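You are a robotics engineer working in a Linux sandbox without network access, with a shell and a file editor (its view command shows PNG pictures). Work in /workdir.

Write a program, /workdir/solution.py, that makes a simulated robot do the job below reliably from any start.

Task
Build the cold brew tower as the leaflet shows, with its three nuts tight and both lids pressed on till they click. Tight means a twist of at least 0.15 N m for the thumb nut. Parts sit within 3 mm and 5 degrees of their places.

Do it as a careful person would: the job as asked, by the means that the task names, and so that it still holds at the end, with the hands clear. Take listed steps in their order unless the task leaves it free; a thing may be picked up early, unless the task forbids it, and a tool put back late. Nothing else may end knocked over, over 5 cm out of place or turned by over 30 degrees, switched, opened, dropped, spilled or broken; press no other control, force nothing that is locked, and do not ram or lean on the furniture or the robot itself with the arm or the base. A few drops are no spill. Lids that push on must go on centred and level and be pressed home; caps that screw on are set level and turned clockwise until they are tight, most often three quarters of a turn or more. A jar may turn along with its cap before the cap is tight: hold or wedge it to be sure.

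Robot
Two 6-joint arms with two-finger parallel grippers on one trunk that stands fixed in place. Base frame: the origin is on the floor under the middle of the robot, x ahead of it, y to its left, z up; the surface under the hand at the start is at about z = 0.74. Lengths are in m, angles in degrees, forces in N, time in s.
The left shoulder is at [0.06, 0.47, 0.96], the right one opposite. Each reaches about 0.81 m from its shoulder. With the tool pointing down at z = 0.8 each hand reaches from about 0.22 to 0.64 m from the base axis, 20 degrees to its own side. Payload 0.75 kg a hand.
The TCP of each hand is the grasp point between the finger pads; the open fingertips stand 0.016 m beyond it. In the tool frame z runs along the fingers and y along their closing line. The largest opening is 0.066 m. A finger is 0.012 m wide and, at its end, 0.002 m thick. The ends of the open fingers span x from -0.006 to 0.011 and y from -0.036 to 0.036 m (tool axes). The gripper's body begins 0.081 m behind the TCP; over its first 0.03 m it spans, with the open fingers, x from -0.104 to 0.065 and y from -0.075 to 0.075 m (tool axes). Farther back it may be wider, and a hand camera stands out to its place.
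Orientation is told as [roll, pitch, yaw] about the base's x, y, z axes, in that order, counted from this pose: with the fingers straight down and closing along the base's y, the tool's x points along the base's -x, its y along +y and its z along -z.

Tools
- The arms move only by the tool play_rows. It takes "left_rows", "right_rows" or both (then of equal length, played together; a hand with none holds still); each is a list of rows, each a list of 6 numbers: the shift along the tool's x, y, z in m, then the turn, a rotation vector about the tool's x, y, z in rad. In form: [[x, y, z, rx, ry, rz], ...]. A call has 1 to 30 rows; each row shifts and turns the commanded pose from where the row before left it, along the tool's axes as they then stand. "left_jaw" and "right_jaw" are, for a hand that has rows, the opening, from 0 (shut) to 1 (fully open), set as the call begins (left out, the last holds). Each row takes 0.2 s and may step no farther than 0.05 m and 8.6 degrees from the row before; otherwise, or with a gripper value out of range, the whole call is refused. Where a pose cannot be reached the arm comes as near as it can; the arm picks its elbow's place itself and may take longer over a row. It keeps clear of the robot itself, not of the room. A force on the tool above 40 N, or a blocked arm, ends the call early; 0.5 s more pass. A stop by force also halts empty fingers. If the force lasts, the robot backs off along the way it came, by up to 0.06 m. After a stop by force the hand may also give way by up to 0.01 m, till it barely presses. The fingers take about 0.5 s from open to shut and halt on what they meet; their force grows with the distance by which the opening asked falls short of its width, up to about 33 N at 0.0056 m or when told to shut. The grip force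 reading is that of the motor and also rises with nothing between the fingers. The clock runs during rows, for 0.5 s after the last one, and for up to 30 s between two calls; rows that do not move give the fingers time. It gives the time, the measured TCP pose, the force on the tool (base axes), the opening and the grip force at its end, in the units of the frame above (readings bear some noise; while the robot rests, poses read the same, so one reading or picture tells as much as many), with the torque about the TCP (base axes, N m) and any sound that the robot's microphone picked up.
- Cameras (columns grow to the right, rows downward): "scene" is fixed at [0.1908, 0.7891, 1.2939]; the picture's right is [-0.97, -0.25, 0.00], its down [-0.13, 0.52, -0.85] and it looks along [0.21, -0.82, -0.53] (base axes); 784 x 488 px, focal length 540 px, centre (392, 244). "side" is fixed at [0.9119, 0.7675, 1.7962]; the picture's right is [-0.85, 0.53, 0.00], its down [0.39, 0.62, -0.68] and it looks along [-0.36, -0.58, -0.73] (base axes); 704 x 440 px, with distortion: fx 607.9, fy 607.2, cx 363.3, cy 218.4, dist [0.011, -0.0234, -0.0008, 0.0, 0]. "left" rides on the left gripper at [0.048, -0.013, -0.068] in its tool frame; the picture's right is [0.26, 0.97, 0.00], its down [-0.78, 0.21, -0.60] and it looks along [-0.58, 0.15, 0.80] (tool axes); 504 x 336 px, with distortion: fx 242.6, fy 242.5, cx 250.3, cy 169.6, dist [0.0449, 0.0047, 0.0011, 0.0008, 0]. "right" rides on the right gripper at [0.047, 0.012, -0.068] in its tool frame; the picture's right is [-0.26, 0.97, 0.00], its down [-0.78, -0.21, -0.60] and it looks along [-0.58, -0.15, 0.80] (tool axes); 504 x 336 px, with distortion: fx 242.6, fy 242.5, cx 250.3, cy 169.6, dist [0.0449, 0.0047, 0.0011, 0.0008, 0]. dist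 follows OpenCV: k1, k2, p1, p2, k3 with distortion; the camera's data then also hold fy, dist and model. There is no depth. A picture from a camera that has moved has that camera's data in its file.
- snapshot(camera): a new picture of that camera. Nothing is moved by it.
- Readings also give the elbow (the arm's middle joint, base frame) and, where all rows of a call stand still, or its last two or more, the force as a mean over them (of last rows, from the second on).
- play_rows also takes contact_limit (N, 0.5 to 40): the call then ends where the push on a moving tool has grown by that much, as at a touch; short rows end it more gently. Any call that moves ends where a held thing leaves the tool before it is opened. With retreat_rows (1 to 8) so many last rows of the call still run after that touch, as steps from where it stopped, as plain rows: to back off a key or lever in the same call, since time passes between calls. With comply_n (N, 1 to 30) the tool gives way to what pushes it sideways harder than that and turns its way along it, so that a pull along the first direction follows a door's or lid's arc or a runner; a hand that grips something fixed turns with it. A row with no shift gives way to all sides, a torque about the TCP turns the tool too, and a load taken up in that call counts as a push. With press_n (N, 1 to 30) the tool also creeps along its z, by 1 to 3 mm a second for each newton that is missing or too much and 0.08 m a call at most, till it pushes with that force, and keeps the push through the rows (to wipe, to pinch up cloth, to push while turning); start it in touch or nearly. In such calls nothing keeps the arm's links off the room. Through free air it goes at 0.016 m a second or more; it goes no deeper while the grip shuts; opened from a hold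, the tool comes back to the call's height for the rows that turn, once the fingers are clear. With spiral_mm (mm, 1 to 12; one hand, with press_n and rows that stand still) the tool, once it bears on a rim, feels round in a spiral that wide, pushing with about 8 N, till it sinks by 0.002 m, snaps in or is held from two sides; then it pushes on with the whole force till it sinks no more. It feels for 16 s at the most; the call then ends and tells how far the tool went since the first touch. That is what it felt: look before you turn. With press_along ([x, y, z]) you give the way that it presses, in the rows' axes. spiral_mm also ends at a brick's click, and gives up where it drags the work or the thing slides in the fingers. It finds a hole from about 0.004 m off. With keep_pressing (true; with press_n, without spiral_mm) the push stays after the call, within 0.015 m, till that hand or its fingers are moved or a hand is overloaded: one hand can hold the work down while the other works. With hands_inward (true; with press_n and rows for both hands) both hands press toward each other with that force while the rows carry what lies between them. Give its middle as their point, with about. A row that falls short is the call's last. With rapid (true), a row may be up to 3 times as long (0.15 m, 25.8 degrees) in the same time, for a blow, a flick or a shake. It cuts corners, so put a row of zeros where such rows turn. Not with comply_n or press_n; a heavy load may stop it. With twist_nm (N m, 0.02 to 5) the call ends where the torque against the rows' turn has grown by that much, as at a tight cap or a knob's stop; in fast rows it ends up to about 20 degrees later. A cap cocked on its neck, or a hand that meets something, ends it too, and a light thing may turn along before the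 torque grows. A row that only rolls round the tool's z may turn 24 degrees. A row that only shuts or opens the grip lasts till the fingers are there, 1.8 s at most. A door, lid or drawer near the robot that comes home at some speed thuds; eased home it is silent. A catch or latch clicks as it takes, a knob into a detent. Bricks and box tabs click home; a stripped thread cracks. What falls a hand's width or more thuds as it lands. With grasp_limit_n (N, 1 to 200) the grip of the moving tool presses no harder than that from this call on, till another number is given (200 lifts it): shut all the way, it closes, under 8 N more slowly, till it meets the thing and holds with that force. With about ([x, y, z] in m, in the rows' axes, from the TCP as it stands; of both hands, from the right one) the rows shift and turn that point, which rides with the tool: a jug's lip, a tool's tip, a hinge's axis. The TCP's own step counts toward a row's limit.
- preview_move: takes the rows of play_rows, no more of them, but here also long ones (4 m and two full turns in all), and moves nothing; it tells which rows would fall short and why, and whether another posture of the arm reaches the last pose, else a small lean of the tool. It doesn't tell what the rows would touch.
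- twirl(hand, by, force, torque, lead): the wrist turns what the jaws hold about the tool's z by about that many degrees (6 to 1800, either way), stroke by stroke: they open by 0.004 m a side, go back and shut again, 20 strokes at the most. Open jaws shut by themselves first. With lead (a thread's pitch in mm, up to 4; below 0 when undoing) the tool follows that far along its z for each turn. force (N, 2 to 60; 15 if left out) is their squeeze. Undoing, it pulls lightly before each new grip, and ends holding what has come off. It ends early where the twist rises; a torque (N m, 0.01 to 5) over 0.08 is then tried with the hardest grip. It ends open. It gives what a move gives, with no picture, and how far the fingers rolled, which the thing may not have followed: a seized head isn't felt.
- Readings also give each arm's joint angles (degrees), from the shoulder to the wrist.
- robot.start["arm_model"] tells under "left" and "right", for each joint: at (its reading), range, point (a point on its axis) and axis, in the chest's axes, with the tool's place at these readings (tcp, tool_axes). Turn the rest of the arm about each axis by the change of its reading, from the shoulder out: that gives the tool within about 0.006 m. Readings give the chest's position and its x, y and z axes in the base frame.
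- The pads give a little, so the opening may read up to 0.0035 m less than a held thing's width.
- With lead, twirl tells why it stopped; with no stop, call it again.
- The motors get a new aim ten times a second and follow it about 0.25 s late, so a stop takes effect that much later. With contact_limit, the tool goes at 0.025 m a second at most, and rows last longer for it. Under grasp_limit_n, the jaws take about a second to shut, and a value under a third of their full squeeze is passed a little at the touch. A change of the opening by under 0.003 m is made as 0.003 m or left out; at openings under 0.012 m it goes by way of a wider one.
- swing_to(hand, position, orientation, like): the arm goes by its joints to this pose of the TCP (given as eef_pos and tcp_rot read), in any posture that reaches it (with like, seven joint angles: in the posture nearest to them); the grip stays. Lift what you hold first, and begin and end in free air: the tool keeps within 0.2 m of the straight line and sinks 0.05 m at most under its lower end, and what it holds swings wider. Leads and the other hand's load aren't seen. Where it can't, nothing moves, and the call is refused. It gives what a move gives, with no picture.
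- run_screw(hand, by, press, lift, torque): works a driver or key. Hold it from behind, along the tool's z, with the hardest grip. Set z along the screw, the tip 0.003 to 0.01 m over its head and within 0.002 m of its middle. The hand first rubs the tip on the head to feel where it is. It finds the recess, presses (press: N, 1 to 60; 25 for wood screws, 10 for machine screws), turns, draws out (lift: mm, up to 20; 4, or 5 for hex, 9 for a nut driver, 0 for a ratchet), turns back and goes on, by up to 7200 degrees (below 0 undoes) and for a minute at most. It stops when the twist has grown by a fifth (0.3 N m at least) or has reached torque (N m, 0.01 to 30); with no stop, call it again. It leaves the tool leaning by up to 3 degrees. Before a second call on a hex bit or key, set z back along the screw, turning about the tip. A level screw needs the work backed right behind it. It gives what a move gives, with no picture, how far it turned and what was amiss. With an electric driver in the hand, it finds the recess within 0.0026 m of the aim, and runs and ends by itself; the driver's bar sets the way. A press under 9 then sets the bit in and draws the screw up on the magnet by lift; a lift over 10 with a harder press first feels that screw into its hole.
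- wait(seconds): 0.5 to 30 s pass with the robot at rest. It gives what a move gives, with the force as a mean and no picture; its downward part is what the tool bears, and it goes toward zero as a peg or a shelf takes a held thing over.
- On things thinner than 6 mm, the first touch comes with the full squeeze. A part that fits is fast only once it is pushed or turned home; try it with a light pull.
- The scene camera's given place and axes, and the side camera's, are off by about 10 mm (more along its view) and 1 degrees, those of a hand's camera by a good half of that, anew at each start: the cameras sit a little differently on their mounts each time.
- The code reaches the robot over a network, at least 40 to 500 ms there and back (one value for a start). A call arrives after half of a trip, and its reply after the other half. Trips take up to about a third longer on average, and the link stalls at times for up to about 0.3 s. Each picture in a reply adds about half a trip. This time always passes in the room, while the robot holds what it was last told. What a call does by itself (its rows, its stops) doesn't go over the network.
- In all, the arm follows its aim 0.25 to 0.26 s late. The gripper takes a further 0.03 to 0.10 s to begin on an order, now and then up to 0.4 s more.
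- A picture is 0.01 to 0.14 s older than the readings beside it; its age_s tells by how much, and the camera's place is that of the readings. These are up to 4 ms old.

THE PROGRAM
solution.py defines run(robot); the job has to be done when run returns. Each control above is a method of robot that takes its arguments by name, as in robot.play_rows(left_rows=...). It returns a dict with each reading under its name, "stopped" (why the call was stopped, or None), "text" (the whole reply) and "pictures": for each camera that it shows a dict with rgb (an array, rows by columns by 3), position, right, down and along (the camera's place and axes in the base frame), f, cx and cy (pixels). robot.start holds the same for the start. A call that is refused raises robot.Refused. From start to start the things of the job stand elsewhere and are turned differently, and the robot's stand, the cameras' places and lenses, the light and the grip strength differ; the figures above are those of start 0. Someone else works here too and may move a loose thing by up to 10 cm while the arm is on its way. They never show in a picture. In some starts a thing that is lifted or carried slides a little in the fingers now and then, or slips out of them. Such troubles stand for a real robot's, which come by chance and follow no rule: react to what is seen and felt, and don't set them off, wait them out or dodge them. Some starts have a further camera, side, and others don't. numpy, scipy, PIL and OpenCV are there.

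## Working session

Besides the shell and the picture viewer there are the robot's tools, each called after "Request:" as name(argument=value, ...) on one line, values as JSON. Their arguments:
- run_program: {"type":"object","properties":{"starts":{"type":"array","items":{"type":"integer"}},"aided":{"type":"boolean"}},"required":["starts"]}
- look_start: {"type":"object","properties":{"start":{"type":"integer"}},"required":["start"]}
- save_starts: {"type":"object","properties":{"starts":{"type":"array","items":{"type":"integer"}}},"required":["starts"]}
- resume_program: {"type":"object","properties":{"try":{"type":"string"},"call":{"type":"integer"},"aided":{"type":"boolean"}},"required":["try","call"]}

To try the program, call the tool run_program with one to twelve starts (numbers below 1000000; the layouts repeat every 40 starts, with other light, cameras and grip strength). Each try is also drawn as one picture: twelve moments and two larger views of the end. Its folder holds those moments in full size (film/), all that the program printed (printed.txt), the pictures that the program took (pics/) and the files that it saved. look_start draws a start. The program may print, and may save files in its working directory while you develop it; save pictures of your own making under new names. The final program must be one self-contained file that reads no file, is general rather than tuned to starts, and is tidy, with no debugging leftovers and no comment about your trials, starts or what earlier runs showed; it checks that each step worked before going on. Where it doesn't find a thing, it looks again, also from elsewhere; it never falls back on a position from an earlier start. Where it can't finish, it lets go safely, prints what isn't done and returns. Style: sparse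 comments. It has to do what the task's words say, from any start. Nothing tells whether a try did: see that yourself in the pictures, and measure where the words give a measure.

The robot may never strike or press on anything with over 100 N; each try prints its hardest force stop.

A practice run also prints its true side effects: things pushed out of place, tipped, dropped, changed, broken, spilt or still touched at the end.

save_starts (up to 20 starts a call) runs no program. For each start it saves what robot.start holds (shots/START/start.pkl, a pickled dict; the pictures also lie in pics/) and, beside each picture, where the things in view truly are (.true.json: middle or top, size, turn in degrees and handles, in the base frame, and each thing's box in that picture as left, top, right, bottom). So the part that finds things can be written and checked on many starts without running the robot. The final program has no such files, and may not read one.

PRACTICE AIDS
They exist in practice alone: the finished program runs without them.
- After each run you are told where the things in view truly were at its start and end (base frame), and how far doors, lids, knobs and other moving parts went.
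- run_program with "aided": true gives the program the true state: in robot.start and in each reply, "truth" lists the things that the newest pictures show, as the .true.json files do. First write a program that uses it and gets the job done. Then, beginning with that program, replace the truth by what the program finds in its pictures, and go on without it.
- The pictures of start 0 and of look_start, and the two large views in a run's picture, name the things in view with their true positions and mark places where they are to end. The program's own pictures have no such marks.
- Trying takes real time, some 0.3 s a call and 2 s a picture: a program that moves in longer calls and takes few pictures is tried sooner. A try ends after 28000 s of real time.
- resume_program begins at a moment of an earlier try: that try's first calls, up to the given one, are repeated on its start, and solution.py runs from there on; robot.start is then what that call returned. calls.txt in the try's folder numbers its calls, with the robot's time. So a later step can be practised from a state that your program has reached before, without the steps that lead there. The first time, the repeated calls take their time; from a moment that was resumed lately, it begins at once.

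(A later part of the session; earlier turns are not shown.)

```bash
cd /workdir; wc -l src/*.py dev/*.py dev/*.sh; cat src/a_kin.py src/b_space.py
```

```text
   184 src/a_kin.py
   151 src/b_space.py
   189 src/c_arm.py
   282 src/d_view.py
    94 src/e_parts.py
   148 src/f_fit.py
   129 src/g_find.py
   159 src/h_bench.py
    74 src/i_grips.py
   270 src/j_hands.py
   525 src/k_tower.py
    19 dev/a1.py
    16 dev/a2.py
     9 dev/a3.py
    16 dev/a4.py
     9 dev/a5.py
     7 dev/a6.py
    11 dev/a7.py
    41 dev/base.py
    22 dev/c1.py
    49 dev/c2.py
     4 dev/c3.py
     9 dev/c4.py
    16 dev/c5.py
    32 dev/cal0.py
    12 dev/chk1.py
    15 dev/co.py
     9 dev/co2.py
    18 dev/co3.py
     5 dev/d0.py
    48 dev/d1.py
    32 dev/d2.py
    25 dev/d3.py
    19 dev/d4.py
    57 dev/design.py
    10 dev/dry.py
    35 dev/e1.py
   382 dev/e2.py
    10 dev/ed.py
    39 dev/ex2.py
    49 dev/ex3.py
    41 dev/ex4.py
    32 dev/fake0.py
    38 dev/fake1.py
     6 dev/fake2.py
    17 dev/fr1.py
    33 dev/fr2.py
     1 dev/full.py
    44 dev/ga.py
    26 dev/gb.py
    11 dev/h1.py
    16 dev/h2.py
    23 dev/h3.py
    21 dev/h4.py
    13 dev/h5.py
     4 dev/h6.py
    70 dev/harness.py
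    35 dev/kin.py
    27 dev/ks.py
    30 dev/kv.py
    19 dev/lib.py
    13 dev/m1.py
    17 dev/mont.py
    28 dev/p1.py
    12 dev/p2.py
    15 dev/plot.py
    23 dev/pre.py
    12 dev/prep.py
    12 dev/r1.py
     1 dev/r2.py
    17 dev/rg.py
    21 dev/seq.py
    21 dev/sfm0.py
    28 dev/sfm1.py
    45 dev/sfm2.py
    52 dev/sfm3.py
    34 dev/sfm4.py
    27 dev/sfm5.py
    20 dev/sl.py
    17 dev/t_cal.py
    18 dev/tr.py
     5 dev/v1.py
    13 dev/v2.py
     9 dev/v3.py
    25 dev/v4.py
    34 dev/v5.py
    16 dev/v6.py
    11 dev/v7.py
    52 dev/x1.py
    20 dev/x2.py
    25 dev/x3.py
    38 dev/x4.py
    12 dev/x5.py
    19 dev/x6.py
     4 dev/y1.py
    48 dev/y2.py
     3 dev/lg.sh
     3 dev/mem.sh
     2 dev/mk.sh
  4509 total
"""Builds the cold brew tower with two arms, guided by the hand cameras."""
import collections
import functools
import itertools

import cv2
import numpy as np
from scipy import ndimage, sparse
from scipy.spatial import ConvexHull, cKDTree
from scipy.spatial.transform import Rotation

MM = 0.001
DEG = np.pi / 180
UP = np.array([0.0, 0.0, 1.0])
TABLE, TRAY = 0.74, 0.745


class Trouble(Exception):
    pass


class Halted(Trouble):
    pass


# ---------------------------------------------------------------- kinematics

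SHOULDER = {"left": np.array([0.06, 0.47, 0.96]), "right": np.array([0.06, -0.47, 0.96])}
SENSE = {"left": np.array([-1, 1, 1, -1, 1, -1.0]), "right": np.ones(6)}
UPPER_ARM, FOREARM, HAND = np.array([0.05955, 0.0, 0.3]), 0.3, 0.19974
LOWEST = np.radians([-110, -60, 22, -160, -80, -162])
HIGHEST = np.radians([110, 66, 160, 160, 119, 162])
DOWN = np.diag([-1.0, 1.0, -1.0])


def norm(v):
    return np.linalg.norm(v, axis=-1)


def unit(v):
    return v / norm(v)[..., None]


def turn(axis, angle):
    c, s = np.cos(angle), np.sin(angle)
    i, j = (axis + 1) % 3, (axis + 2) % 3
    m = np.zeros(np.shape(angle) + (3, 3))
    m[..., axis, axis] = 1
    m[..., i, i], m[..., j, j], m[..., j, i], m[..., i, j] = c, c, s, -s
    return m


def from_rotvec(v):
    return Rotation.from_rotvec(v).as_matrix()


def to_rotvec(m):
    return Rotation.from_matrix(m).as_rotvec()


def frame(rotation=None, position=(0, 0, 0)):
    rotation = np.eye(3) if rotation is None else rotation
    t = np.zeros(np.broadcast_shapes(rotation.shape[:-2], np.shape(position)[:-1]) + (4, 4))
    t[..., :3, :3], t[..., :3, 3], t[..., 3, 3] = rotation, position, 1
    return t


def inverse(t):
    return np.linalg.inv(t)


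def carry(t, points):
    return np.asarray(points) @ np.swapaxes(t[..., :3, :3], -1, -2) + (
        t[..., None, :3, 3] if t.ndim > 2 else t[:3, 3])


def shifted(t, shift):
    return frame(t[..., :3, :3], t[..., :3, 3] + shift)


def heading(angle):
    return np.array([np.cos(angle), np.sin(angle), 0.0])


def bearing(v):
    return np.arctan2(v[1], v[0])


def wrap(angle, period=2 * np.pi):
    return (angle + period / 2) % period - period / 2


def aim(azimuth, tilt, roll=0.0):
    """Tool axes with the fingers leaning by tilt from straight down towards azimuth."""
    return turn(2, azimuth) @ turn(1, -tilt) @ DOWN @ turn(2, roll)


def links(hand, q):
    """The tool's pose, a point on each joint's axis, and the axes."""
    q = np.asarray(q)
    waist = turn(2, q[..., 0])
    upper = waist @ turn(1, q[..., 1])
    fore = upper @ turn(1, q[..., 2])
    rolled = fore @ turn(2, q[..., 3])
    tool = rolled @ turn(1, q[..., 4]) @ turn(2, q[..., 5])
    elbow = SHOULDER[hand] + upper @ UPPER_ARM
    wrist = elbow + FOREARM * fore[..., 2]
    shoulder = SHOULDER[hand] + 0 * elbow
    points = np.stack([shoulder, shoulder, elbow, wrist, wrist, wrist], -2)
    axes = np.stack([waist[..., 2], waist[..., 1], waist[..., 1], fore[..., 2], rolled[..., 1], tool[..., 2]], -2)
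    return frame(tool, wrist + HAND * tool[..., 2]), points, axes


def forward(hand, q):
    return links(hand, q)[0]


def jacobian(hand, q, point=None):
    pose, points, axes = links(hand, q)
    point = pose[:3, 3] if point is None else point
    return np.hstack([np.cross(axes, point - points), axes]).T


def joints(hand, pose, like=None):
    """Elbow-up joint angles for a pose, the wrist as near to like as it gets; None out of reach."""
    r = pose[:3, :3]
    w = pose[:3, 3] - HAND * r[:, 2] - SHOULDER[hand]
    d, upper = norm(w), norm(UPPER_ARM)
    if not 0.1 < d < upper + FOREARM:
        return None
    slope = np.arctan2(np.hypot(w[0], w[1]), w[2])
    q0 = bearing(w)
    q1 = slope - np.arccos((upper**2 + d * d - FOREARM**2) / (2 * upper * d)) - np.arctan2(UPPER_ARM[0], UPPER_ARM[2])
    q2 = slope + np.arccos((FOREARM**2 + d * d - upper**2) / (2 * FOREARM * d)) - q1
    m = (turn(2, q0) @ turn(1, q1 + q2)).T @ r
    near = 0.0 if like is None else like[3]
    q3 = near + wrap(np.arctan2(m[1, 2], m[0, 2]) - near, np.pi)
    m = turn(2, q3).T @ m
    q4 = np.arctan2(m[0, 2], m[2, 2])
    m = turn(1, q4).T @ m
    q5 = np.arctan2(m[1, 0], m[0, 0])
    return np.array([q0, q1, q2, q3, q4, q5 if like is None else like[5] + wrap(q5 - like[5])])


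def gravity_torque(hand, q):
    pose, points, axes = links(hand, q)
    elbow, wrist, along = points[..., 2, :], points[..., 3, :], pose[..., :3, 2]
    masses = [(0.8, (SHOULDER[hand] + elbow) / 2, 2), (0.7, 0.39 * elbow + 0.61 * wrist, 3),
              (0.75, wrist + 0.084 * along, 5)]
    return sum(-9.81 * mass * np.cross(axes, centre[..., None, :] - points)[..., 2] * (np.arange(6) < count)
               for mass, centre, count in masses)


def blend(start, end, count):
    """Poses evenly spaced from start (left out) to end."""
    t = np.arange(1, count + 1)[:, None] / count
    spin = to_rotvec(end[:3, :3] @ start[:3, :3].T)
    return frame(from_rotvec(t * spin) @ start[:3, :3], start[:3, 3] + t * (end[:3, 3] - start[:3, 3]))


def twisted(pose, twist):
    """A pose shifted and turned in its own axes."""
    return pose @ frame(from_rotvec(twist[3:]), twist[:3])


def apart(a, b):
    """Distance and angle between two poses."""
    return norm(a[..., :3, 3] - b[..., :3, 3]), norm(to_rotvec(a[..., :3, :3] @ np.swapaxes(b[..., :3, :3], -1, -2)))


def trace(hand, poses, like=None):
    """Joint angles through a row of poses; None if one is out of reach."""
    path = []
    for pose in poses:
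        like = joints(hand, pose, like)
        if like is None:
            return None
        path.append(like)


def leeway(path):
    """The least angle between a path and the ends of the joints' travel."""
    return min((path - LOWEST).min(), (HIGHEST - path).min())


# ---------------------------------------------------------------- clearance

# Cross-sections (z, x from, x to, y from, y to) in mm, in the axes of the right tool.
FINGER = [(16, -2, 8.5, 0, 2), (0, -8, 13, 0, 10), (-20, -17, 20, 1, 19), (-40, -25, 27, 2, 25),
          (-55, -30, 29, 3, 28), (-81, -21, 20, 3, 28)]
PALM = [[(-79, -26, 24, -75, 75), (-100, -30, 27, -75, 75), (-109, -30, 20, -75, 75)],
        [(-106, -40, 14, -20, 20), (-145, -43, 24, -27, 27), (-228, -30, 30, -32, 32)],
        [(-68, 55, 59, 4, 24), (-79, 44, 66, 4, 24), (-91, 48, 54, 4, 24)],
        [(-79, 20, 50, 8, 20), (-88, 20, 50, 8, 20)],
        [(-98, -110, -104, -23, 23), (-116, -121, -56, -23, 23), (-123, -123, -56, -23, 23), (-139, -92, -78, -23, 23)],
        [(-113, -70, -38, -16, 16), (-134, -70, -38, -16, 16)]]
FULLY_OPEN = 0.066
LINK_RADIUS = 0.04


def pieces(hand, width):
    half = width / MM / 2
    fingers = [[(z, x0, x1, side * (half + y0), side * (half + y1)) for z, x0, x1, y0, y1 in FINGER] for side in (1, -1)]
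    mirror = np.array([1, 1, 1, 1, 1] if hand == "right" else [1, 1, 1, -1, -1])
    return [np.array(piece) * mirror * MM for piece in fingers + PALM]


def spaced(a, b, step):
    return np.linspace(a, b, int(np.ceil(np.max(np.abs(np.subtract(b, a))) / step)) + 1)


def skin(sections, step):
    points = []
    levels = np.vstack([spaced(a, b, step)[1:] for a, b in zip(sections, sections[1:])])
    for i, (z, x0, x1, y0, y1) in enumerate([sections[0], *levels]):
        x, y = np.meshgrid(spaced(x0, x1, step), spaced(y0, y1, step))
        outside = np.ones(x.shape, bool)
        outside[1:-1, 1:-1] = i in (0, len(levels))
        points.append(np.column_stack([x[outside], y[outside], np.full(outside.sum(), z)]))
    return np.vstack(points)


@functools.lru_cache(None)
def hand_points(hand, width_mm, fine):
    steps = [0.005, 0.005, 0.009, 0.014, 0.008, 0.01, 0.009, 0.01] if fine else [0.02] * 8
    return np.vstack([skin(piece, step) for piece, step in zip(pieces(hand, width_mm * MM), steps)])


@functools.lru_cache(None)
def hand_planes(hand, width_mm):
    return [ConvexHull(skin(piece, 1.0)).equations for piece in pieces(hand, width_mm * MM)]


def gap_to_rings(points, rings):
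    """Distance from points to upright rings, each (x, y, inner radius, outer radius, low, high)."""
    if not len(rings):
        return np.ones(points.shape[:-1])
    x, y, z = np.moveaxis(points.astype(np.float32), -1, 0)[..., None]
    cx, cy, inner, outer, low, high = np.asarray(rings, np.float32).T
    r = np.sqrt((x - cx) ** 2 + (y - cy) ** 2)
    return np.maximum(np.maximum(r - outer, inner - r), np.maximum(z - high, low - z)).min(-1)


def gap_to_segment(points, a, b):
    t = np.clip((points - a) @ (b - a) / ((b - a) @ (b - a)), 0, 1)
    return norm(points - a - t[..., None] * (b - a))


class Space:
    """What one arm has to keep clear of, as things stand now."""

    def __init__(self, arm, rings, leaflet, width=None, load=True, other=True):
        self.hand, self.leaflet = arm.hand, leaflet
        self.rings = np.array([[*SHOULDER[h][:2], 0, 0.085, 0, 0.99] for h in SHOULDER] + list(rings))
        self.points = {fine: arm.points(fine, width, load) for fine in (True, False)}
        poses = np.array([arm.partner.pose, *arm.partner.ahead])
        self.other = other and cKDTree(carry(poses, arm.partner.points(True)).reshape(-1, 3))
        self.other_links = links(arm.partner.hand, arm.partner.q)[1][[0, 2, 3]]

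    def gap(self, points):
        x, y, z = np.moveaxis(points, -1, 0)
        centre, normal = self.leaflet
        behind = np.maximum((centre - points) @ normal, np.maximum(z - 1.01, np.abs(y - centre[1]) - 0.24))
        gap = np.minimum(np.minimum(z - TABLE + 0.006, behind), np.maximum(x - 0.19, z - 0.84))
        near = norm(self.rings[:, :2] - points.reshape(-1, 3)[:, :2].mean(0)) < self.rings[:, 3] + 0.33
        gap = np.minimum(gap, gap_to_rings(points, self.rings[near]))
        for a, b in zip(self.other_links, self.other_links[1:]):
            gap = np.minimum(gap, gap_to_segment(points, a, b) - LINK_RADIUS)
        if self.other:
            gap = np.minimum(gap, self.other.query(points, distance_upper_bound=0.08)[0])
        return gap

    def clearance(self, q, fine=True):
        tool, (shoulder, _, elbow, wrist, _, _), _ = links(self.hand, q)
        points = carry(tool, self.points[fine])
        forearm = self.gap(np.linspace(elbow, wrist, 10)).min() - LINK_RADIUS
        own = gap_to_segment(points, shoulder, elbow).min() - LINK_RADIUS
        return min(self.gap(points).min(), forearm, own)

    def free(self, a, b, margin):
        """Whether the joints can go straight from a to b."""
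        lever = np.array([0.75, 0.75, 0.55, 0.2, 0.22, 0.12]) @ np.abs(b - a)
        t = 0.0
        while t < 1:
            q = a + t * (b - a)
            gap = self.clearance(q, False) - 0.012
            if gap < margin:
                gap = self.clearance(q)
            if gap < margin:
                return False
            t += max(min(gap, 0.06) - margin / 2, 0.008) / max(lever, 1e-6)
        return True

    def route(self, start, goal, patience=600):
        """Corners of a free path for the joints, both ends included."""
        ends = min(self.clearance(start), self.clearance(goal))
        margin = min(0.022, 0.8 * ends) if ends > 0 else ends - MM
        if self.free(start, goal, margin):
            return [start, goal]
        trees = [[[start]], [[goal]]]
        for tree, height in itertools.product(trees, (0.04, 0.1, 0.18, 0.27)):
            root = tree[0][0]
            for back in (0.0, 0.4, 1.0):
                pose = forward(self.hand, root)
                q = joints(self.hand, shifted(pose, height * (UP - back * heading(root[0]))), root)
                if q is not None and leeway(q) > 0 and self.free(root, q, margin):
                    tree.append([root, q])
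                    break
        pairs = sorted(itertools.product(*trees), key=lambda pair: len(pair[0]) + len(pair[1]))
        for out, back in pairs[1:]:
            if self.free(out[-1], back[-1], margin):
                return out + back[::-1]
        return self.wander(trees, margin, patience)

    def wander(self, trees, margin, patience):
        rng = np.random.default_rng(0)
        for step in range(patience):
            mine, theirs = trees[step % 2], trees[1 - step % 2]
            wish = rng.uniform(LOWEST, HIGHEST) * [0.7, 0.7, 0.9, 0.6, 1, 0.7]
            branch = min(mine, key=lambda b: norm(b[-1] - wish))
            q = branch[-1] + (wish - branch[-1]) * min(1, rng.uniform(0.15, 1) / norm(wish - branch[-1]))
            if leeway(q) < 0 or not self.free(branch[-1], q, margin):
                continue
            mine.append(branch + [q])
            meeting = min(theirs, key=lambda b: norm(b[-1] - q))
            if self.free(q, meeting[-1], margin):
                path = (mine[-1] + meeting[::-1])[::-1 if step % 2 else 1]
                short = path[:1]
                while len(path) > 1:
                    path = path[next(i for i in range(len(path) - 1, 0, -1)
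                                     if i == 1 or self.free(path[0], path[i], margin)):]
                    short.append(path[0])
                return short
        raise Trouble(f"no free way for the {self.hand} arm")
```

```bash
cd /workdir; cat src/c_arm.py src/d_view.py src/e_parts.py
```

```text
# ---------------------------------------------------------------- arms

SINGULAR = 7 * DEG
STIFFNESS = np.array([3.3, 3.3, 3.0, 1.95, 1.95, 1.0]) / DEG


def from_reading(position, angles):
    return frame(Rotation.from_euler("xyz", angles, degrees=True).as_matrix() @ DOWN, position)


def lag(hand, q):
    """How far gravity carries each joint past its order, and how far friction holds it back."""
    load = gravity_torque(hand, q)
    sag = load * [0, 0.143, 0.15, 1.3, 0.5, 0] + [0, 0.25, 0, 0, 0, 0]
    band = np.abs(load) * [0, 0.0925, 0, 0, 0, 0] + [0.24, 0.05, 0.48, 0.1, 0.15, 0.5]
    return sag * DEG, band * DEG


class Arm:
    """One arm, moved in terms of its true joint angles."""

    def __init__(self, robot, hand):
        self.robot, self.hand = robot, hand
        self.partner = self.load = self.grip = self.aimed = self.way_out = None
        self.offset, self.push, self.bias = np.zeros((3, 6))
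        self.fingers, self.white = np.zeros(3), np.ones(3)
        self.in_step, self.ahead = False, []
        self.heard = ""
        self.read(robot.start)
        self.lens = robot.start["pictures"][hand]
        self.mount = self.nominal_mount = inverse(self.pose) @ camera_pose(self.lens)

    @property
    def q(self):
        return self.reading + self.offset

    @property
    def pose(self):
        return forward(self.hand, self.q)

    def points(self, fine, width=None, load=True):
        points = hand_points(self.hand, round((self.width if width is None else width) / MM), fine) + self.fingers
        return np.vstack([points, carry(self.load.seat, self.load.shape.skin)]) if load and self.load else points

    def read(self, reply):
        q = np.radians(np.delete(reply[self.hand + "_joint angles"], 2)) * SENSE[self.hand]
        told, model = from_reading(reply[self.hand + "_eef_pos"], reply[self.hand + "_tcp_rot"]), forward(self.hand, q)
        miss = np.r_[told[:3, 3] - model[:3, 3], to_rotvec(told[:3, :3] @ model[:3, :3].T)]
        weight = np.repeat([10.0, 1.0], 3)
        j = jacobian(self.hand, q) * weight[:, None]
        self.reading = q + np.linalg.solve(j.T @ j + np.eye(6), j.T @ (miss * weight))
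        self.width = reply[self.hand + "_grip_width"]
        self.force, self.torque = (np.array(reply[f"{self.hand}_wrist_{kind}"]) for kind in ("force", "torque"))

    def take(self, reply, both=False):
        self.read(reply)
        self.partner.read(reply)
        self.heard += str(reply.get("heard") or "")
        amiss = reply["stopped"] or next((key for key in reply if "out of reach" in key), None)
        for arm in (self, self.partner)[:1 + both] if amiss else ():
            arm.aimed = forward(arm.hand, arm.reading - lag(arm.hand, arm.q)[0])
            arm.in_step, arm.push = False, np.zeros(6)
        for arm in (self, self.partner):
            if arm.load and (arm.width < max(arm.grip.width - 7 * MM, 0.7 * MM) or arm is self and "left the tool" in str(amiss)):
                say('DROPPED', arm.load.name, arm.load.place * 1000, arm.width, amiss)  #D
                amiss = f"the {arm.load.name} has slipped from the fingers"
                arm.load.astray = True
                arm.unload(frame(None, [*arm.load.place[:2], TABLE]))
        if amiss:
            raise Halted(str(amiss))

    def unload(self, pose):
        self.load.holder, self.load.seat, self.load = None, pose, None

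    def orders(self, path):
        """Orders that bring the joints along a path in spite of sag and friction."""
        sag, band = lag(self.hand, path)
        at, orders = self.q, []
        for q, down, drag in zip(path, sag, band):
            moving = np.abs(q - at) > 0.045 * DEG
            self.push = np.where(moving, np.sign(q - at) * drag, self.push)
            at = np.where(moving, q, at)
            orders.append(at - self.offset - down + self.push + self.bias)
        return np.array(orders)

    def swing(self, q):
        order = self.orders(np.array([q]))[0]
        pose = forward(self.hand, order)
        angles = Rotation.from_matrix(pose[:3, :3] @ DOWN.T).as_euler("xyz", degrees=True)
        like = np.insert(np.degrees(order) * SENSE[self.hand], 2, 0)
        reply = self.robot.swing_to(hand=self.hand, position=pose[:3, 3].tolist(), orientation=angles.tolist(),
                                    like=like.tolist())
        self.aimed, self.in_step = pose, True
        self.take(reply)

    def rows(self, orders):
        """Orders as rows, which the robot takes to four decimals."""
        rows = []
        for goal in forward(self.hand, orders):
            distance, angle = apart(self.aimed, goal)
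            for pose in blend(self.aimed, goal, 1 + int(max(distance / 0.048, angle / (8.4 * DEG)))):
                step = inverse(self.aimed) @ pose
                rows.append(np.r_[step[:3, 3], to_rotvec(step[:3, :3])].round(4))
                self.aimed = twisted(self.aimed, rows[-1])
        return np.array(rows)

    def send(self, orders, partners=None, rest=2, **options):
        """Plays orders, perhaps with the other arm's, and then rests for some rows."""
        rows = {arm.hand + "_rows": arm.rows(own) for arm, own in ((self, orders), (self.partner, partners)) if own is not None}
        count = max(map(len, rows.values())) + rest
        for part in np.array_split(np.arange(count), 1 + (count - 1) // 30):
            chunks = {key: np.pad(own, ((0, count), (0, 0)))[part].tolist() for key, own in rows.items()}
            self.take(self.robot.play_rows(**chunks, **options), len(rows) > 1)

    def follow(self, path, speed=0.18, **options):
        """Goes through a dense path of joint angles, easing in and out."""
        path = np.vstack([self.q, path])
        poses = forward(self.hand, path)
        distance, angle = apart(poses[:-1], poses[1:])
        effort = np.maximum(np.maximum(distance, 0.27 * angle), 0.2 * np.abs(np.diff(path, axis=0)).max(1))
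        rows = np.r_[0, np.cumsum(effort / (0.2 * speed) + 1e-9)]
        count = int(rows[-1] + (2.5 if speed > 0.05 else 1))
        pace = np.minimum(np.minimum(np.arange(count) + 1, count - np.arange(count)), 3 if speed > 0.05 else 1)
        marks = np.cumsum(pace) / pace.sum() * rows[-1]
        self.send(self.orders(np.column_stack([np.interp(marks, rows, angles) for angles in path.T])), **options)

    def go(self, goal, speed=0.18):
        """Straight in the joints; the stretch where the wrist is straight is left to swing_to."""
        self.bias = np.zeros(6)
        if not self.in_step:
            self.swing(self.q)
        start = self.q
        if start[4] * goal[4] < 0 or min(abs(start[4]), abs(goal[4])) < SINGULAR:
            line = np.linspace(start, goal, 100)
            inside = np.flatnonzero(np.abs(line[:, 4]) < SINGULAR)
            if inside[0] > 10:
                self.follow(line[:inside[0]], speed)
            if inside[-1] > 85:
                return self.swing(goal)
            self.swing(line[inside[-1]])
        self.follow(np.linspace(self.q, goal, 30), speed)

    def line(self, goal, speed=0.08):
        """The tool goes straight to a pose."""
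        distance, angle = apart(self.pose, goal)
        path = trace(self.hand, blend(self.pose, goal, 1 + int(max(distance / 0.005, angle / (2 * DEG)))), self.q)
        if path is None or leeway(path) < -2 * DEG:
            raise Trouble(f"out of the {self.hand} arm's reach")
        self.follow(path, speed)

    def settle(self, goal, within=0.6 * MM, tries=6, point=(0, 0, 0)):
        """Small moves till a point that rides with the tool is where the goal has it; tells whether it got there."""
        q = joints(self.hand, goal, self.q)
        if q is None:
            raise Trouble(f"out of the {self.hand} arm's reach")
        for attempt in range(tries + 1):
            miss = norm((carry(self.pose, point) - carry(goal, point)) * [1, 1, 0.4])
            if miss < within or attempt == tries:
                return miss < 2 * within
            self.push = np.zeros(6)
            self.send(self.orders(np.array([q])), rest=1)
            self.bias = np.clip(self.bias + 0.3 * (q - self.q), -0.4 * DEG, 0.4 * DEG)

    def bear(self, pose, point, force):
        """Gives each joint the lead with which a point of the tool, held up at this pose, pushes straight down."""
        q = joints(self.hand, pose, self.q)
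        lead = jacobian(self.hand, q, carry(pose, point))[:3].T @ (-force * UP) / STIFFNESS
        self.send(np.array([q - self.offset - lag(self.hand, q)[0] + lead]))

    def jaws(self, width, force=200.0):
        jaw = float(np.clip(width / FULLY_OPEN, 0, 1))
        self.take(self.robot.play_rows(**{self.hand + "_rows": [[0.0] * 6], self.hand + "_jaw": jaw},
                                       grasp_limit_n=force))

    def look(self):
        picture = self.robot.snapshot(camera=self.hand)["pictures"][self.hand]
        reading = joints(self.hand, camera_pose(picture) @ inverse(self.nominal_mount), self.reading)
        if reading is not None and np.abs(reading - self.reading).max() < 4 * DEG:
            self.reading = reading
        return View(self, picture)

    def glimpse(self, q):
        """The view that the camera would have at these joint angles."""
        view = View(self, self.lens)
        view.readings[self.hand] = q - self.offset
        view.locate()
        return view


# ---------------------------------------------------------------- cameras

def camera_pose(picture):
    u, _, v = np.linalg.svd(np.column_stack([picture["right"], picture["down"], picture["along"]]))
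    return frame(u @ v, picture["position"])


class View:
    """A picture of a hand's camera, with the state of both arms."""

    def __init__(self, arm, picture):
        self.arm, self.rgb = arm, np.asarray(picture["rgb"])
        self.focal = np.array([picture["f"], picture.get("fy", picture["f"])])
        self.centre = np.array([picture["cx"], picture["cy"]])
        self.bend = np.asarray(picture.get("dist", np.zeros(5)), float)
        self.readings = {a.hand: a.reading for a in (arm, arm.partner)}
        self.widths = {a.hand: a.width for a in (arm, arm.partner)}
        self.play = np.zeros(6)
        self.locate()

    def tones(self):
        """The picture with its dark parts lifted, so that their edges count as much."""
        return (255 * (self.rgb / 255) ** 0.7).astype(np.float32)

    def locate(self):
        arm = self.arm
        self.tools = {a.hand: forward(a.hand, self.readings[a.hand] + a.offset) for a in (arm, arm.partner)}
        self.q = self.readings[arm.hand] + arm.offset + self.play
        self.pose = forward(arm.hand, self.q) @ arm.mount
        self.eye = self.pose[:3, 3]

    def move(self, by):
        """Corrects where the camera and its hand are thought to have been."""
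        self.pose, self.tools = by @ self.pose, {**self.tools, self.arm.hand: by @ self.tools[self.arm.hand]}
        self.eye = self.pose[:3, 3]

    def project(self, points):
        """Pixels of points; those behind or far beside the camera end outside the picture."""
        p = (points - self.eye) @ self.pose[:3, :3]
        depth = np.maximum(p[..., 2], 0.5 * np.hypot(p[..., 0], p[..., 1]) + 1e-9)
        x, y = p[..., 0] / depth, p[..., 1] / depth
        k1, k2, p1, p2, k3 = self.bend
        r = x * x + y * y
        gain = 1 + r * (k1 + r * (k2 + r * k3))
        return self.centre + self.focal * np.stack([x * gain + 2 * p1 * x * y + p2 * (r + 2 * x * x),
                                                    y * gain + 2 * p2 * x * y + p1 * (r + 2 * y * y)], -1)

    def straightened(self, pixels):
        matrix = np.column_stack([np.vstack([np.diag(self.focal), [0, 0]]), [*self.centre, 1]])
        return cv2.undistortPoints(np.reshape(pixels, (-1, 1, 2)).astype(float), matrix, self.bend).reshape(-1, 2)

    def onto(self, flat, centre, normal):
        """Where the rays through straightened pixels meet a plane."""
        rays = np.column_stack([flat, np.ones(len(flat))]) @ self.pose[:3, :3].T
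        return self.eye + rays * ((centre - self.eye) @ normal / (rays @ normal))[:, None]

    def sample(self, image, pixels, order=cv2.INTER_LINEAR):
        grid = np.asarray(pixels, np.float32)
        return cv2.remap(image, grid if grid.ndim == 3 else grid[:, None], None, order).reshape(
            grid.shape[:-1] + image.shape[2:])


def sighting(arm, point, azimuth, slant, distance, roll=0.0, low=12 * DEG):
    """The tool's pose from which its camera sees a point, low off the picture's middle and so clear of the fingers.

    slant is the angle between the line of sight and straight down."""
    sight = turn(1, low) @ arm.mount[:3, 2]
    axis = np.cross(sight, UP)
    axes = aim(azimuth, slant, roll)
    rotation = axes @ from_rotvec(unit(axis) * np.arcsin(norm(axis)))
    return frame(rotation, point - distance * axes[:, 2] - rotation @ arm.mount[:3, 3])


# ---------------------------------------------------------------- calibration on the leaflet

PRIOR = np.r_[np.full(6, 3 * DEG), np.full(3, 7 * MM), np.full(3, 0.6 * DEG)]
ENCODER = 0.035 * DEG


def camera_jacobian(arm, q):
    """The camera's shift and turn, in its own axes, for the joints' and the mount's errors."""
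    pose = forward(arm.hand, q) @ arm.mount
    return np.hstack([np.kron(np.eye(2), pose[:3, :3].T) @ jacobian(arm.hand, q, pose[:3, 3]), np.eye(6)])


def skew(v):
    return np.cross(np.eye(3), v[..., None, :])


def telling_poses(arm, space, centre, count, rng):
    """Postures with the leaflet in view that together tell most about the arm's errors."""
    pool = []
    for azimuth, slant, distance, roll, aside in rng.uniform([-75, 25, 0.24, -65, -0.08], [75, 72, 0.5, 65, 0.08], (900, 5)):
        q = joints(arm.hand, sighting(arm, centre + [0, aside, 0], azimuth * DEG, slant * DEG, distance, roll * DEG))
        if q is not None and leeway(q) > 8 * DEG and q[4] > 20 * DEG and space.clearance(q, False) > 0.02:
            pose = forward(arm.hand, q) @ arm.mount
            back, lever = pose[:3, :3].T, pose[:3, 3] - centre
            world = np.block([[back, -back @ skew(lever), (back @ lever)[:, None]], [0 * back, back, np.zeros((3, 1))]])
            j = camera_jacobian(arm, q)
            noise = ENCODER**2 * j[:, :6] @ j[:, :6].T + np.diag(np.repeat([0.2 * MM, 0.04 * DEG], 3) ** 2)
            j = np.hstack([j, world])
            pool.append((q, j.T @ np.linalg.solve(noise, j)))
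    known, chosen = np.diag(np.r_[PRIOR**-2, np.ones(7)]), []
    for _ in range(min(count, len(pool))):
        q, gain = pool.pop(int(np.argmax([np.linalg.slogdet(known + gain)[1] for _, gain in pool])))
        known = known + gain
        chosen.append(q)
    tour = [arm.q]
    while chosen:
        tour.append(chosen.pop(int(np.argmin([np.abs(q - tour[-1]).max() for q in chosen]))))
    return tour[1:]


def grey_and_mask(view):
    grey = view.rgb.mean(2).astype(np.float32)
    dark = (grey < 0.4 * np.percentile(grey, 97)).astype(np.uint8)
    return grey, 1 - cv2.dilate(cv2.morphologyEx(dark, cv2.MORPH_OPEN, np.ones((7, 7))), np.ones((7, 7)))


def matched_points(views, leaflet):
    """Sightings (view, point, straightened pixel) of features that two pictures share."""
    sift, found = cv2.SIFT_create(900, contrastThreshold=0.015), []
    for view in views:
        grey, mask = grey_and_mask(view)
        keys, codes = sift.detectAndCompute(grey.astype(np.uint8), mask)
        if len(keys) > 20:
            flat = view.straightened(np.array([key.pt for key in keys]) - 0.25)
            found.append((view, flat, np.sqrt(codes / codes.sum(1, keepdims=True))))
    sightings, points = {view: ([], []) for view in views}, []
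    for (one, flat_a, codes_a), (two, flat_b, codes_b) in itertools.combinations(found, 2):
        alike = codes_a @ codes_b.T
        best = alike.argmax(1)
        second, first = np.sqrt(np.maximum(2 - 2 * np.partition(alike, -2, 1)[:, -2:], 0)).T
        a = np.flatnonzero((first < 0.8 * second) & (alike.argmax(0)[best] == np.arange(len(best))))
        if len(a) < 18:
            continue
        agree = cv2.findHomography(flat_a[a], flat_b[best[a]], cv2.RANSAC, 1.2 / one.focal[0])[1]
        a = a[agree.ravel() > 0] if agree is not None else []
        if len(a) < 18:
            continue
        a = a[np.linspace(0, len(a) - 1, 14).astype(int)]
        here, there = one.onto(flat_a[a], *leaflet), two.onto(flat_b[best[a]], *leaflet)
        if np.median(norm(here - there)) < 0.15:
            for view, flat in ((one, flat_a[a]), (two, flat_b[best[a]])):
                sightings[view][0].extend(range(len(points), len(points) + len(a)))
                sightings[view][1].extend(flat)
            points.extend((here + there) / 2)
    return sightings, np.array(points)


def tracked_points(views, leaflet):
    """Sightings of corners in a mosaic of the leaflet, to a small part of a pixel."""
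    centre, normal = leaflet
    across = unit(np.cross(normal, UP))
    axes = np.array([across, np.cross(normal, across)]) * MM
    size = np.array([520, 380])
    grid = centre + (np.dstack(np.meshgrid(*map(np.arange, size))) - size / 2) @ axes
    layers = []
    for view in views:
        pixels = view.project(grid)
        grey, mask = grey_and_mask(view)
        grey, mask = view.sample(grey, pixels, cv2.INTER_CUBIC), view.sample(mask, pixels, cv2.INTER_NEAREST)
        light = cv2.GaussianBlur(grey * mask, (0, 0), 8) / (cv2.GaussianBlur(mask * 1.0, (0, 0), 8) + 1e-6)
        reach = norm(grid - view.eye)
        grain = reach / view.focal[0] / MM / np.maximum((grid - view.eye) @ normal / reach, 0.05) ** 0.7
        layers.append((((grey / (light + 5) - 1) * mask).astype(np.float32), mask, grain, grey))
    weights = [mask / grain**3 for _, mask, grain, _ in layers]
    mosaic, shade = (np.float32(sum(w * layer[k] for w, layer in zip(weights, layers)) / (sum(weights) + 1e-9)) for k in (0, 3))
    paper = (shade > 0.8 * np.percentile(shade, 90)).astype(np.uint8)
    paper = cv2.erode(cv2.morphologyEx(paper, cv2.MORPH_CLOSE, np.ones((41, 41))), np.ones((15, 15)))
    corners = cv2.goodFeaturesToTrack(mosaic, 300, 0.02, 12, mask=paper, blockSize=9)
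    if corners is None:
        raise Trouble("the leaflet can't be made out")
    sightings = {}
    for view, (layer, mask, grain, _) in zip(views, layers):
        soft = cv2.GaussianBlur(mosaic, (0, 0), np.clip(0.6 * np.median(grain), 0.5, 3))
        pair = [np.clip(128 + 200 * image, 0, 255).astype(np.uint8) for image in (soft, layer)]
        moved, kept, _ = cv2.calcOpticalFlowPyrLK(*pair, corners, None, winSize=(21, 21), maxLevel=1, criteria=(3, 30, 0.005))
        whole = cv2.erode(mask, np.ones((25, 25)))
        ids = [i for i, (old, new) in enumerate(zip(corners[:, 0].tolist(), moved[:, 0].tolist()))
               if kept[i] and whole[int(old[1]), int(old[0])] and cv2.matchTemplate(
                   cv2.getRectSubPix(soft, (21, 21), old), cv2.getRectSubPix(layer, (21, 21), new), cv2.TM_CCOEFF_NORMED) > 0.85]
        if len(ids) >= 12:
            sightings[view] = (ids, view.straightened(view.project(centre + (moved[ids, 0] - size / 2) @ axes)))
    return sightings, centre + (corners[:, 0] - size / 2) @ axes


def reprojection(p, flat, focal, scale):
    """For points in a camera's axes: the misses in pixels, and misses and slopes weighted against outliers."""
    seen = p[:, :2] / p[:, 2:]
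    miss = (flat - seen) * focal
    weight = (1 / np.hypot(scale, norm(miss)))[:, None]
    slope = np.dstack([np.broadcast_to(np.eye(2), (len(p), 2, 2)), -seen]) * (focal * weight / p[:, 2:])[..., None]
    return norm(miss), (miss * weight).ravel(), slope, np.dstack([-slope, slope @ skew(p)])


def solve_bundle(normal, right, free):
    """Solves normal equations whose unknowns after the first free ones are points that don't share terms."""
    normal = normal.tocsr()
    points, mixed = normal[free:, free:].tobsr((3, 3)), normal[free:, :free]
    points.data = np.linalg.inv(points.data)
    carried = points @ mixed
    head = np.linalg.solve((normal[:free, :free] - mixed.T @ carried).toarray(), right[:free] - carried.T @ right[free:])
    return np.r_[head, points @ right[free:] - carried @ head]


def adjust(arms, sightings, points, scales):
    """Bundle adjustment of joint offsets, camera mounts and points; gives the points that fit well."""
    views = [view for view, (ids, _) in sightings.items() if len(ids)]
    if min(sum(view.arm is arm for view in views) for arm in arms) < 4:
        raise Trouble("the leaflet is seen too seldom")
    first, free = points.copy(), 24 + 6 * len(views)
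    stiffness = np.r_[PRIOR, PRIOR, np.full(free - 24, ENCODER), np.full(points.size, 0.1)] ** -2
    for scale in scales:
        blocks, misses, fits = [], [], np.zeros(len(points))
        for k, view in enumerate(views):
            ids, flat = map(np.array, sightings[view])
            off, miss, slope, camera = reprojection((points[ids] - view.eye) @ view.pose[:3, :3], flat, view.focal[0], scale)
            np.add.at(fits, ids, off < 2 * scale)
            camera = camera @ camera_jacobian(view.arm, view.q)
            values = np.dstack([camera, camera[..., :6], slope @ view.pose[:3, :3].T]).reshape(-1, 21)
            own = np.r_[12 * arms.index(view.arm) + np.arange(12), 24 + 6 * k + np.arange(6)]
            columns = np.repeat(np.column_stack([np.tile(own, (len(ids), 1)), free + 3 * ids[:, None] + np.arange(3)]), 2, 0)
            blocks.append(sparse.csr_matrix((values.ravel(), columns.ravel(), 21 * np.arange(len(values) + 1)),
                                            (len(values), len(stiffness))))
            misses.append(miss)
        drift = [inverse(arm.nominal_mount) @ arm.mount for arm in arms]
        state = np.concatenate([np.r_[arm.offset, d[:3, 3], to_rotvec(d[:3, :3])] for arm, d in zip(arms, drift)]
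                               + [view.play for view in views] + [(points - first).ravel()])
        j = sparse.vstack(blocks)
        step = solve_bundle(j.T @ j + sparse.diags(stiffness), j.T @ np.concatenate(misses) - stiffness * state, free)
        for arm, change in zip(arms, step[:24].reshape(2, 12)):
            arm.offset, arm.mount = arm.offset + change[:6], twisted(arm.mount, change[6:])
        for view, change in zip(views, step[24:free].reshape(-1, 6)):
            view.play = view.play + change
        for view in sightings:
            view.locate()
        points = points + step[free:].reshape(-1, 3)
    return points[fits >= 2], np.sqrt(np.mean([view.play**2 for view in views]))


def plane_through(points, centre, normal):
    for slack in (0.06, 0.02, 0.008, 0.003):
        near = points[np.abs((points - centre) @ normal) < slack]
        if len(near) < 40:
            raise Trouble("the leaflet can't be made out")
        centre = near.mean(0)
        normal = np.linalg.svd(near - centre, full_matrices=False)[2][2]
    middle = np.percentile(near, [2, 98], axis=0).mean(0)
    return middle - normal * ((middle - centre) @ normal), normal * np.sign(normal[0])


def calibrate(arms, views, leaflet):
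    """Finds the arms' and cameras' errors; gives the leaflet's middle and normal."""
    points, _ = adjust(arms, *matched_points(views, leaflet), scales=(20, 10, 5, 3, 2, 1, 1, 0.5, 0.5))
    leaflet = plane_through(points, np.median(points, 0), leaflet[1])
    for _ in range(2):
        points, play = adjust(arms, *tracked_points(views, leaflet), scales=(1, 0.4, 0.2, 0.2))
        leaflet = plane_through(points, *leaflet)
    if play > 1.5 * ENCODER:
        raise Trouble("the cameras and the joints don't agree")
    return leaflet


def finger_offset(views):
    """How far the open fingertips, as their own camera sees them, lie off their places in the tool."""
    grey = np.percentile([view.rgb.mean(2) for view in views], 85, axis=0).astype(np.float32)
    view, arm, tips, pixels = views[0], views[0].arm, [], []
    for side in (1, -1):
        tips.append(np.array([8, side * (arm.width / MM / 2 + 0.4), 15.8]) * MM)
        corner, *edges = view.project(carry(forward(arm.hand, view.q), tips[-1] + np.array(
            [[0, 0, 0], [-10, 0, 0], [3, 5 * side, -12]]) * MM))
        around = corner + np.dstack(np.meshgrid(*[np.arange(-20, 20, 0.2)] * 2))
        patch = view.sample(grey, around, cv2.INTER_CUBIC)
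        dark = around[patch <= np.percentile(patch, [3, 60]).mean()]
        pixels.append(dark[np.argsort(dark @ unit(edges - corner).sum(0))[:12]].mean(0))
    _, miss, slope, _ = reprojection(carry(inverse(arm.mount), tips), view.straightened(pixels), view.focal[0], 100)
    offset = arm.mount[:3, :3] @ np.linalg.lstsq(slope.reshape(-1, 3), miss, rcond=None)[0]
    return offset if norm(offset) < 5 * MM else np.zeros(3)


# ---------------------------------------------------------------- parts

class Shape:
    """Upright rings (x, y, inner radius, outer radius, low, high), and the edges by which they are seen.

    rims are circles (x, y, radius, height), walls are cylinders (x, y, radius, low, high) seen by their outline."""

    def __init__(self, rings, rims, walls, opaque):
        self.rings, self.rims = np.reshape(rings, (-1, 6)), np.reshape(rims, (-1, 4))
        self.walls, self.opaque = np.reshape(walls, (-1, 5)), np.reshape(opaque, (-1, 6))
        self.radius, self.height = self.rings[:, 3].max(), self.rings[:, 5].max()
        self.glass = not len(self.opaque)

    def __add__(self, other):
        return Shape(*(np.vstack(pair) for pair in zip(self.lists(), other.lists())))

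    def lists(self):
        return self.rings, self.rims, self.walls, self.opaque

    def at(self, place):
        x, y, z = place
        return Shape(*(rows + by for rows, by in zip(self.lists(), (
            [x, y, 0, 0, z, z], [x, y, 0, z], [x, y, 0, z, z], [x, y, 0, 0, z, z]))))

    def skin(self):
        return np.array([[x, y, z] + r * heading(a) for x, y, _, r, low, high in self.rings if r > 0
                         for z in spaced(low, high, 0.012) for a in spaced(0, 2 * np.pi, min(1.6, 0.011 / r))[1:]])


def turned(rings, rims, glass=False):
    """A round shape, from rings (inner, outer, low, high) and rims (radius, height) in mm."""
    rings, rims = (np.pad(np.array(rows) * MM, ((0, 0), (2, 0))) for rows in (rings, rims))
    walls = rings[rings[:, 5] - rings[:, 4] > 5 * MM][:, [0, 1, 3, 4, 5]]
    return Shape(rings, rims, walls, [] if glass else rings)


POSTS = np.array([0.055 * heading(k * 120 * DEG) for k in range(3)])
ROD = turned([(0, 3, 20, 235)], [(2.3, 235)])
PLATE = turned([(0, 75, 4, 16), (30.3, 75, 16, 20)], [(75, 4.3), (75, 20), (30.3, 20), (30.3, 16.5)])
BOARD = turned([(16.7, 68, 0, 8)], [(67.9, 0.2), (67.9, 8), (16.7, 0.3), (16.9, 7.5)])
SHAPES = {
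    "base": sum(map(ROD.at, POSTS), PLATE),
    "shelf": sum(map(turned([(0, 0, 0, 0)], [(3.8, 8)]).at, POSTS), BOARD),
    "sleeve": turned([(3.5, 9, 0, 95)], [(8.9, 0.5), (8.8, 95), (4.7, 95)]),
    "nut": turned([(0, 9, 0, 5), (0, 12.5, 5, 14.5), (0, 10.3, 14.5, 18)], [(12.2, 5.5), (12.4, 14.5), (10.3, 18)]),
    "coaster": turned([(0, 29, 0, 9.5), (26, 29, 9.5, 13)], [(28.9, 0.5), (28.9, 13), (26, 13), (25.8, 9.7)]),
    "beaker": turned([(0, 25, 0, 3), (23, 25, 3, 60)], [(24.2, 60), (25.1, 40.5), (25.1, 30.3), (25.1, 20), (23.5, 3.5)], True),
    "brown lid": turned([(7.8, 23.2, 0, 10), (7.8, 25.9, 10, 16)], [(23.2, 2.6), (25.9, 10), (25.8, 16), (7.8, 16)]),
    "cup": turned([(0, 15.4, 0, 21), (21, 23, 21, 64)], [(22.4, 64), (22.9, 56), (22.9, 50.2), (22.5, 21.5), (15, 1)], True),
    "filter": turned([(0, 18.5, 0, 4), (0, 2.1, 4, 50), (0, 6.3, 50, 62)], [(18.5, 4.2), (6.3, 49.8), (6.3, 61.3)]),
    "tank": turned([(0, 15.5, 0, 16), (27, 29.1, 16, 72)], [(28, 72), (29, 58), (29, 54), (29, 50), (29, 46), (28, 16.5)], True),
    "pale lid": turned([(3.2, 27.2, 0, 10), (3.2, 29.9, 10, 16)], [(27.2, 2.6), (29.9, 10), (29.8, 16), (3.2, 16)]),
    "needle": turned([(0, 2.5, 0, 76), (0, 8, 76, 89)], [(8.1, 76), (8, 89)])}


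class Thing:
    """A part; its seat is its pose in the room, or in the tool that holds it."""

    def __init__(self, name, seat, shape=None):
        self.name, self.seat, self.shape = name, seat, shape or SHAPES[name]
        self.holder, self.astray = None, False

    @property
    def pose(self):
        return self.holder.pose @ self.seat if self.holder else self.seat

    @property
    def place(self):
        return self.pose[:3, 3]

    @property
    def outside(self):
        return carry(self.pose, self.shape.skin)

    @property
    def top(self):
        return self.outside[:, 2].max()

    def seen_in(self, view):
        return view.tools[self.holder.hand] @ self.seat if self.holder else self.seat

    def rings(self):
        """Upright rings that cover it, even where it leans."""
        if self.astray:
            return np.array([[*self.place[:2], 0, 0.1 + self.shape.radius, 0, TRAY + self.shape.height]])
        x, y, inner, outer, low, high = self.shape.rings.T
        ends = [carry(self.pose, np.column_stack([x, y, z])) for z in (low, high)]
        lean = norm(self.pose[:2, 2])
        sway, rise = lean * (high - low) / 2, lean * outer
        return np.column_stack([(ends[0] + ends[1])[:, :2] / 2, np.where(inner > 0, inner - sway, -1), outer + sway,
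                                np.minimum(*ends)[:, 2] - rise, np.maximum(*ends)[:, 2] + rise])[outer > 0]
```

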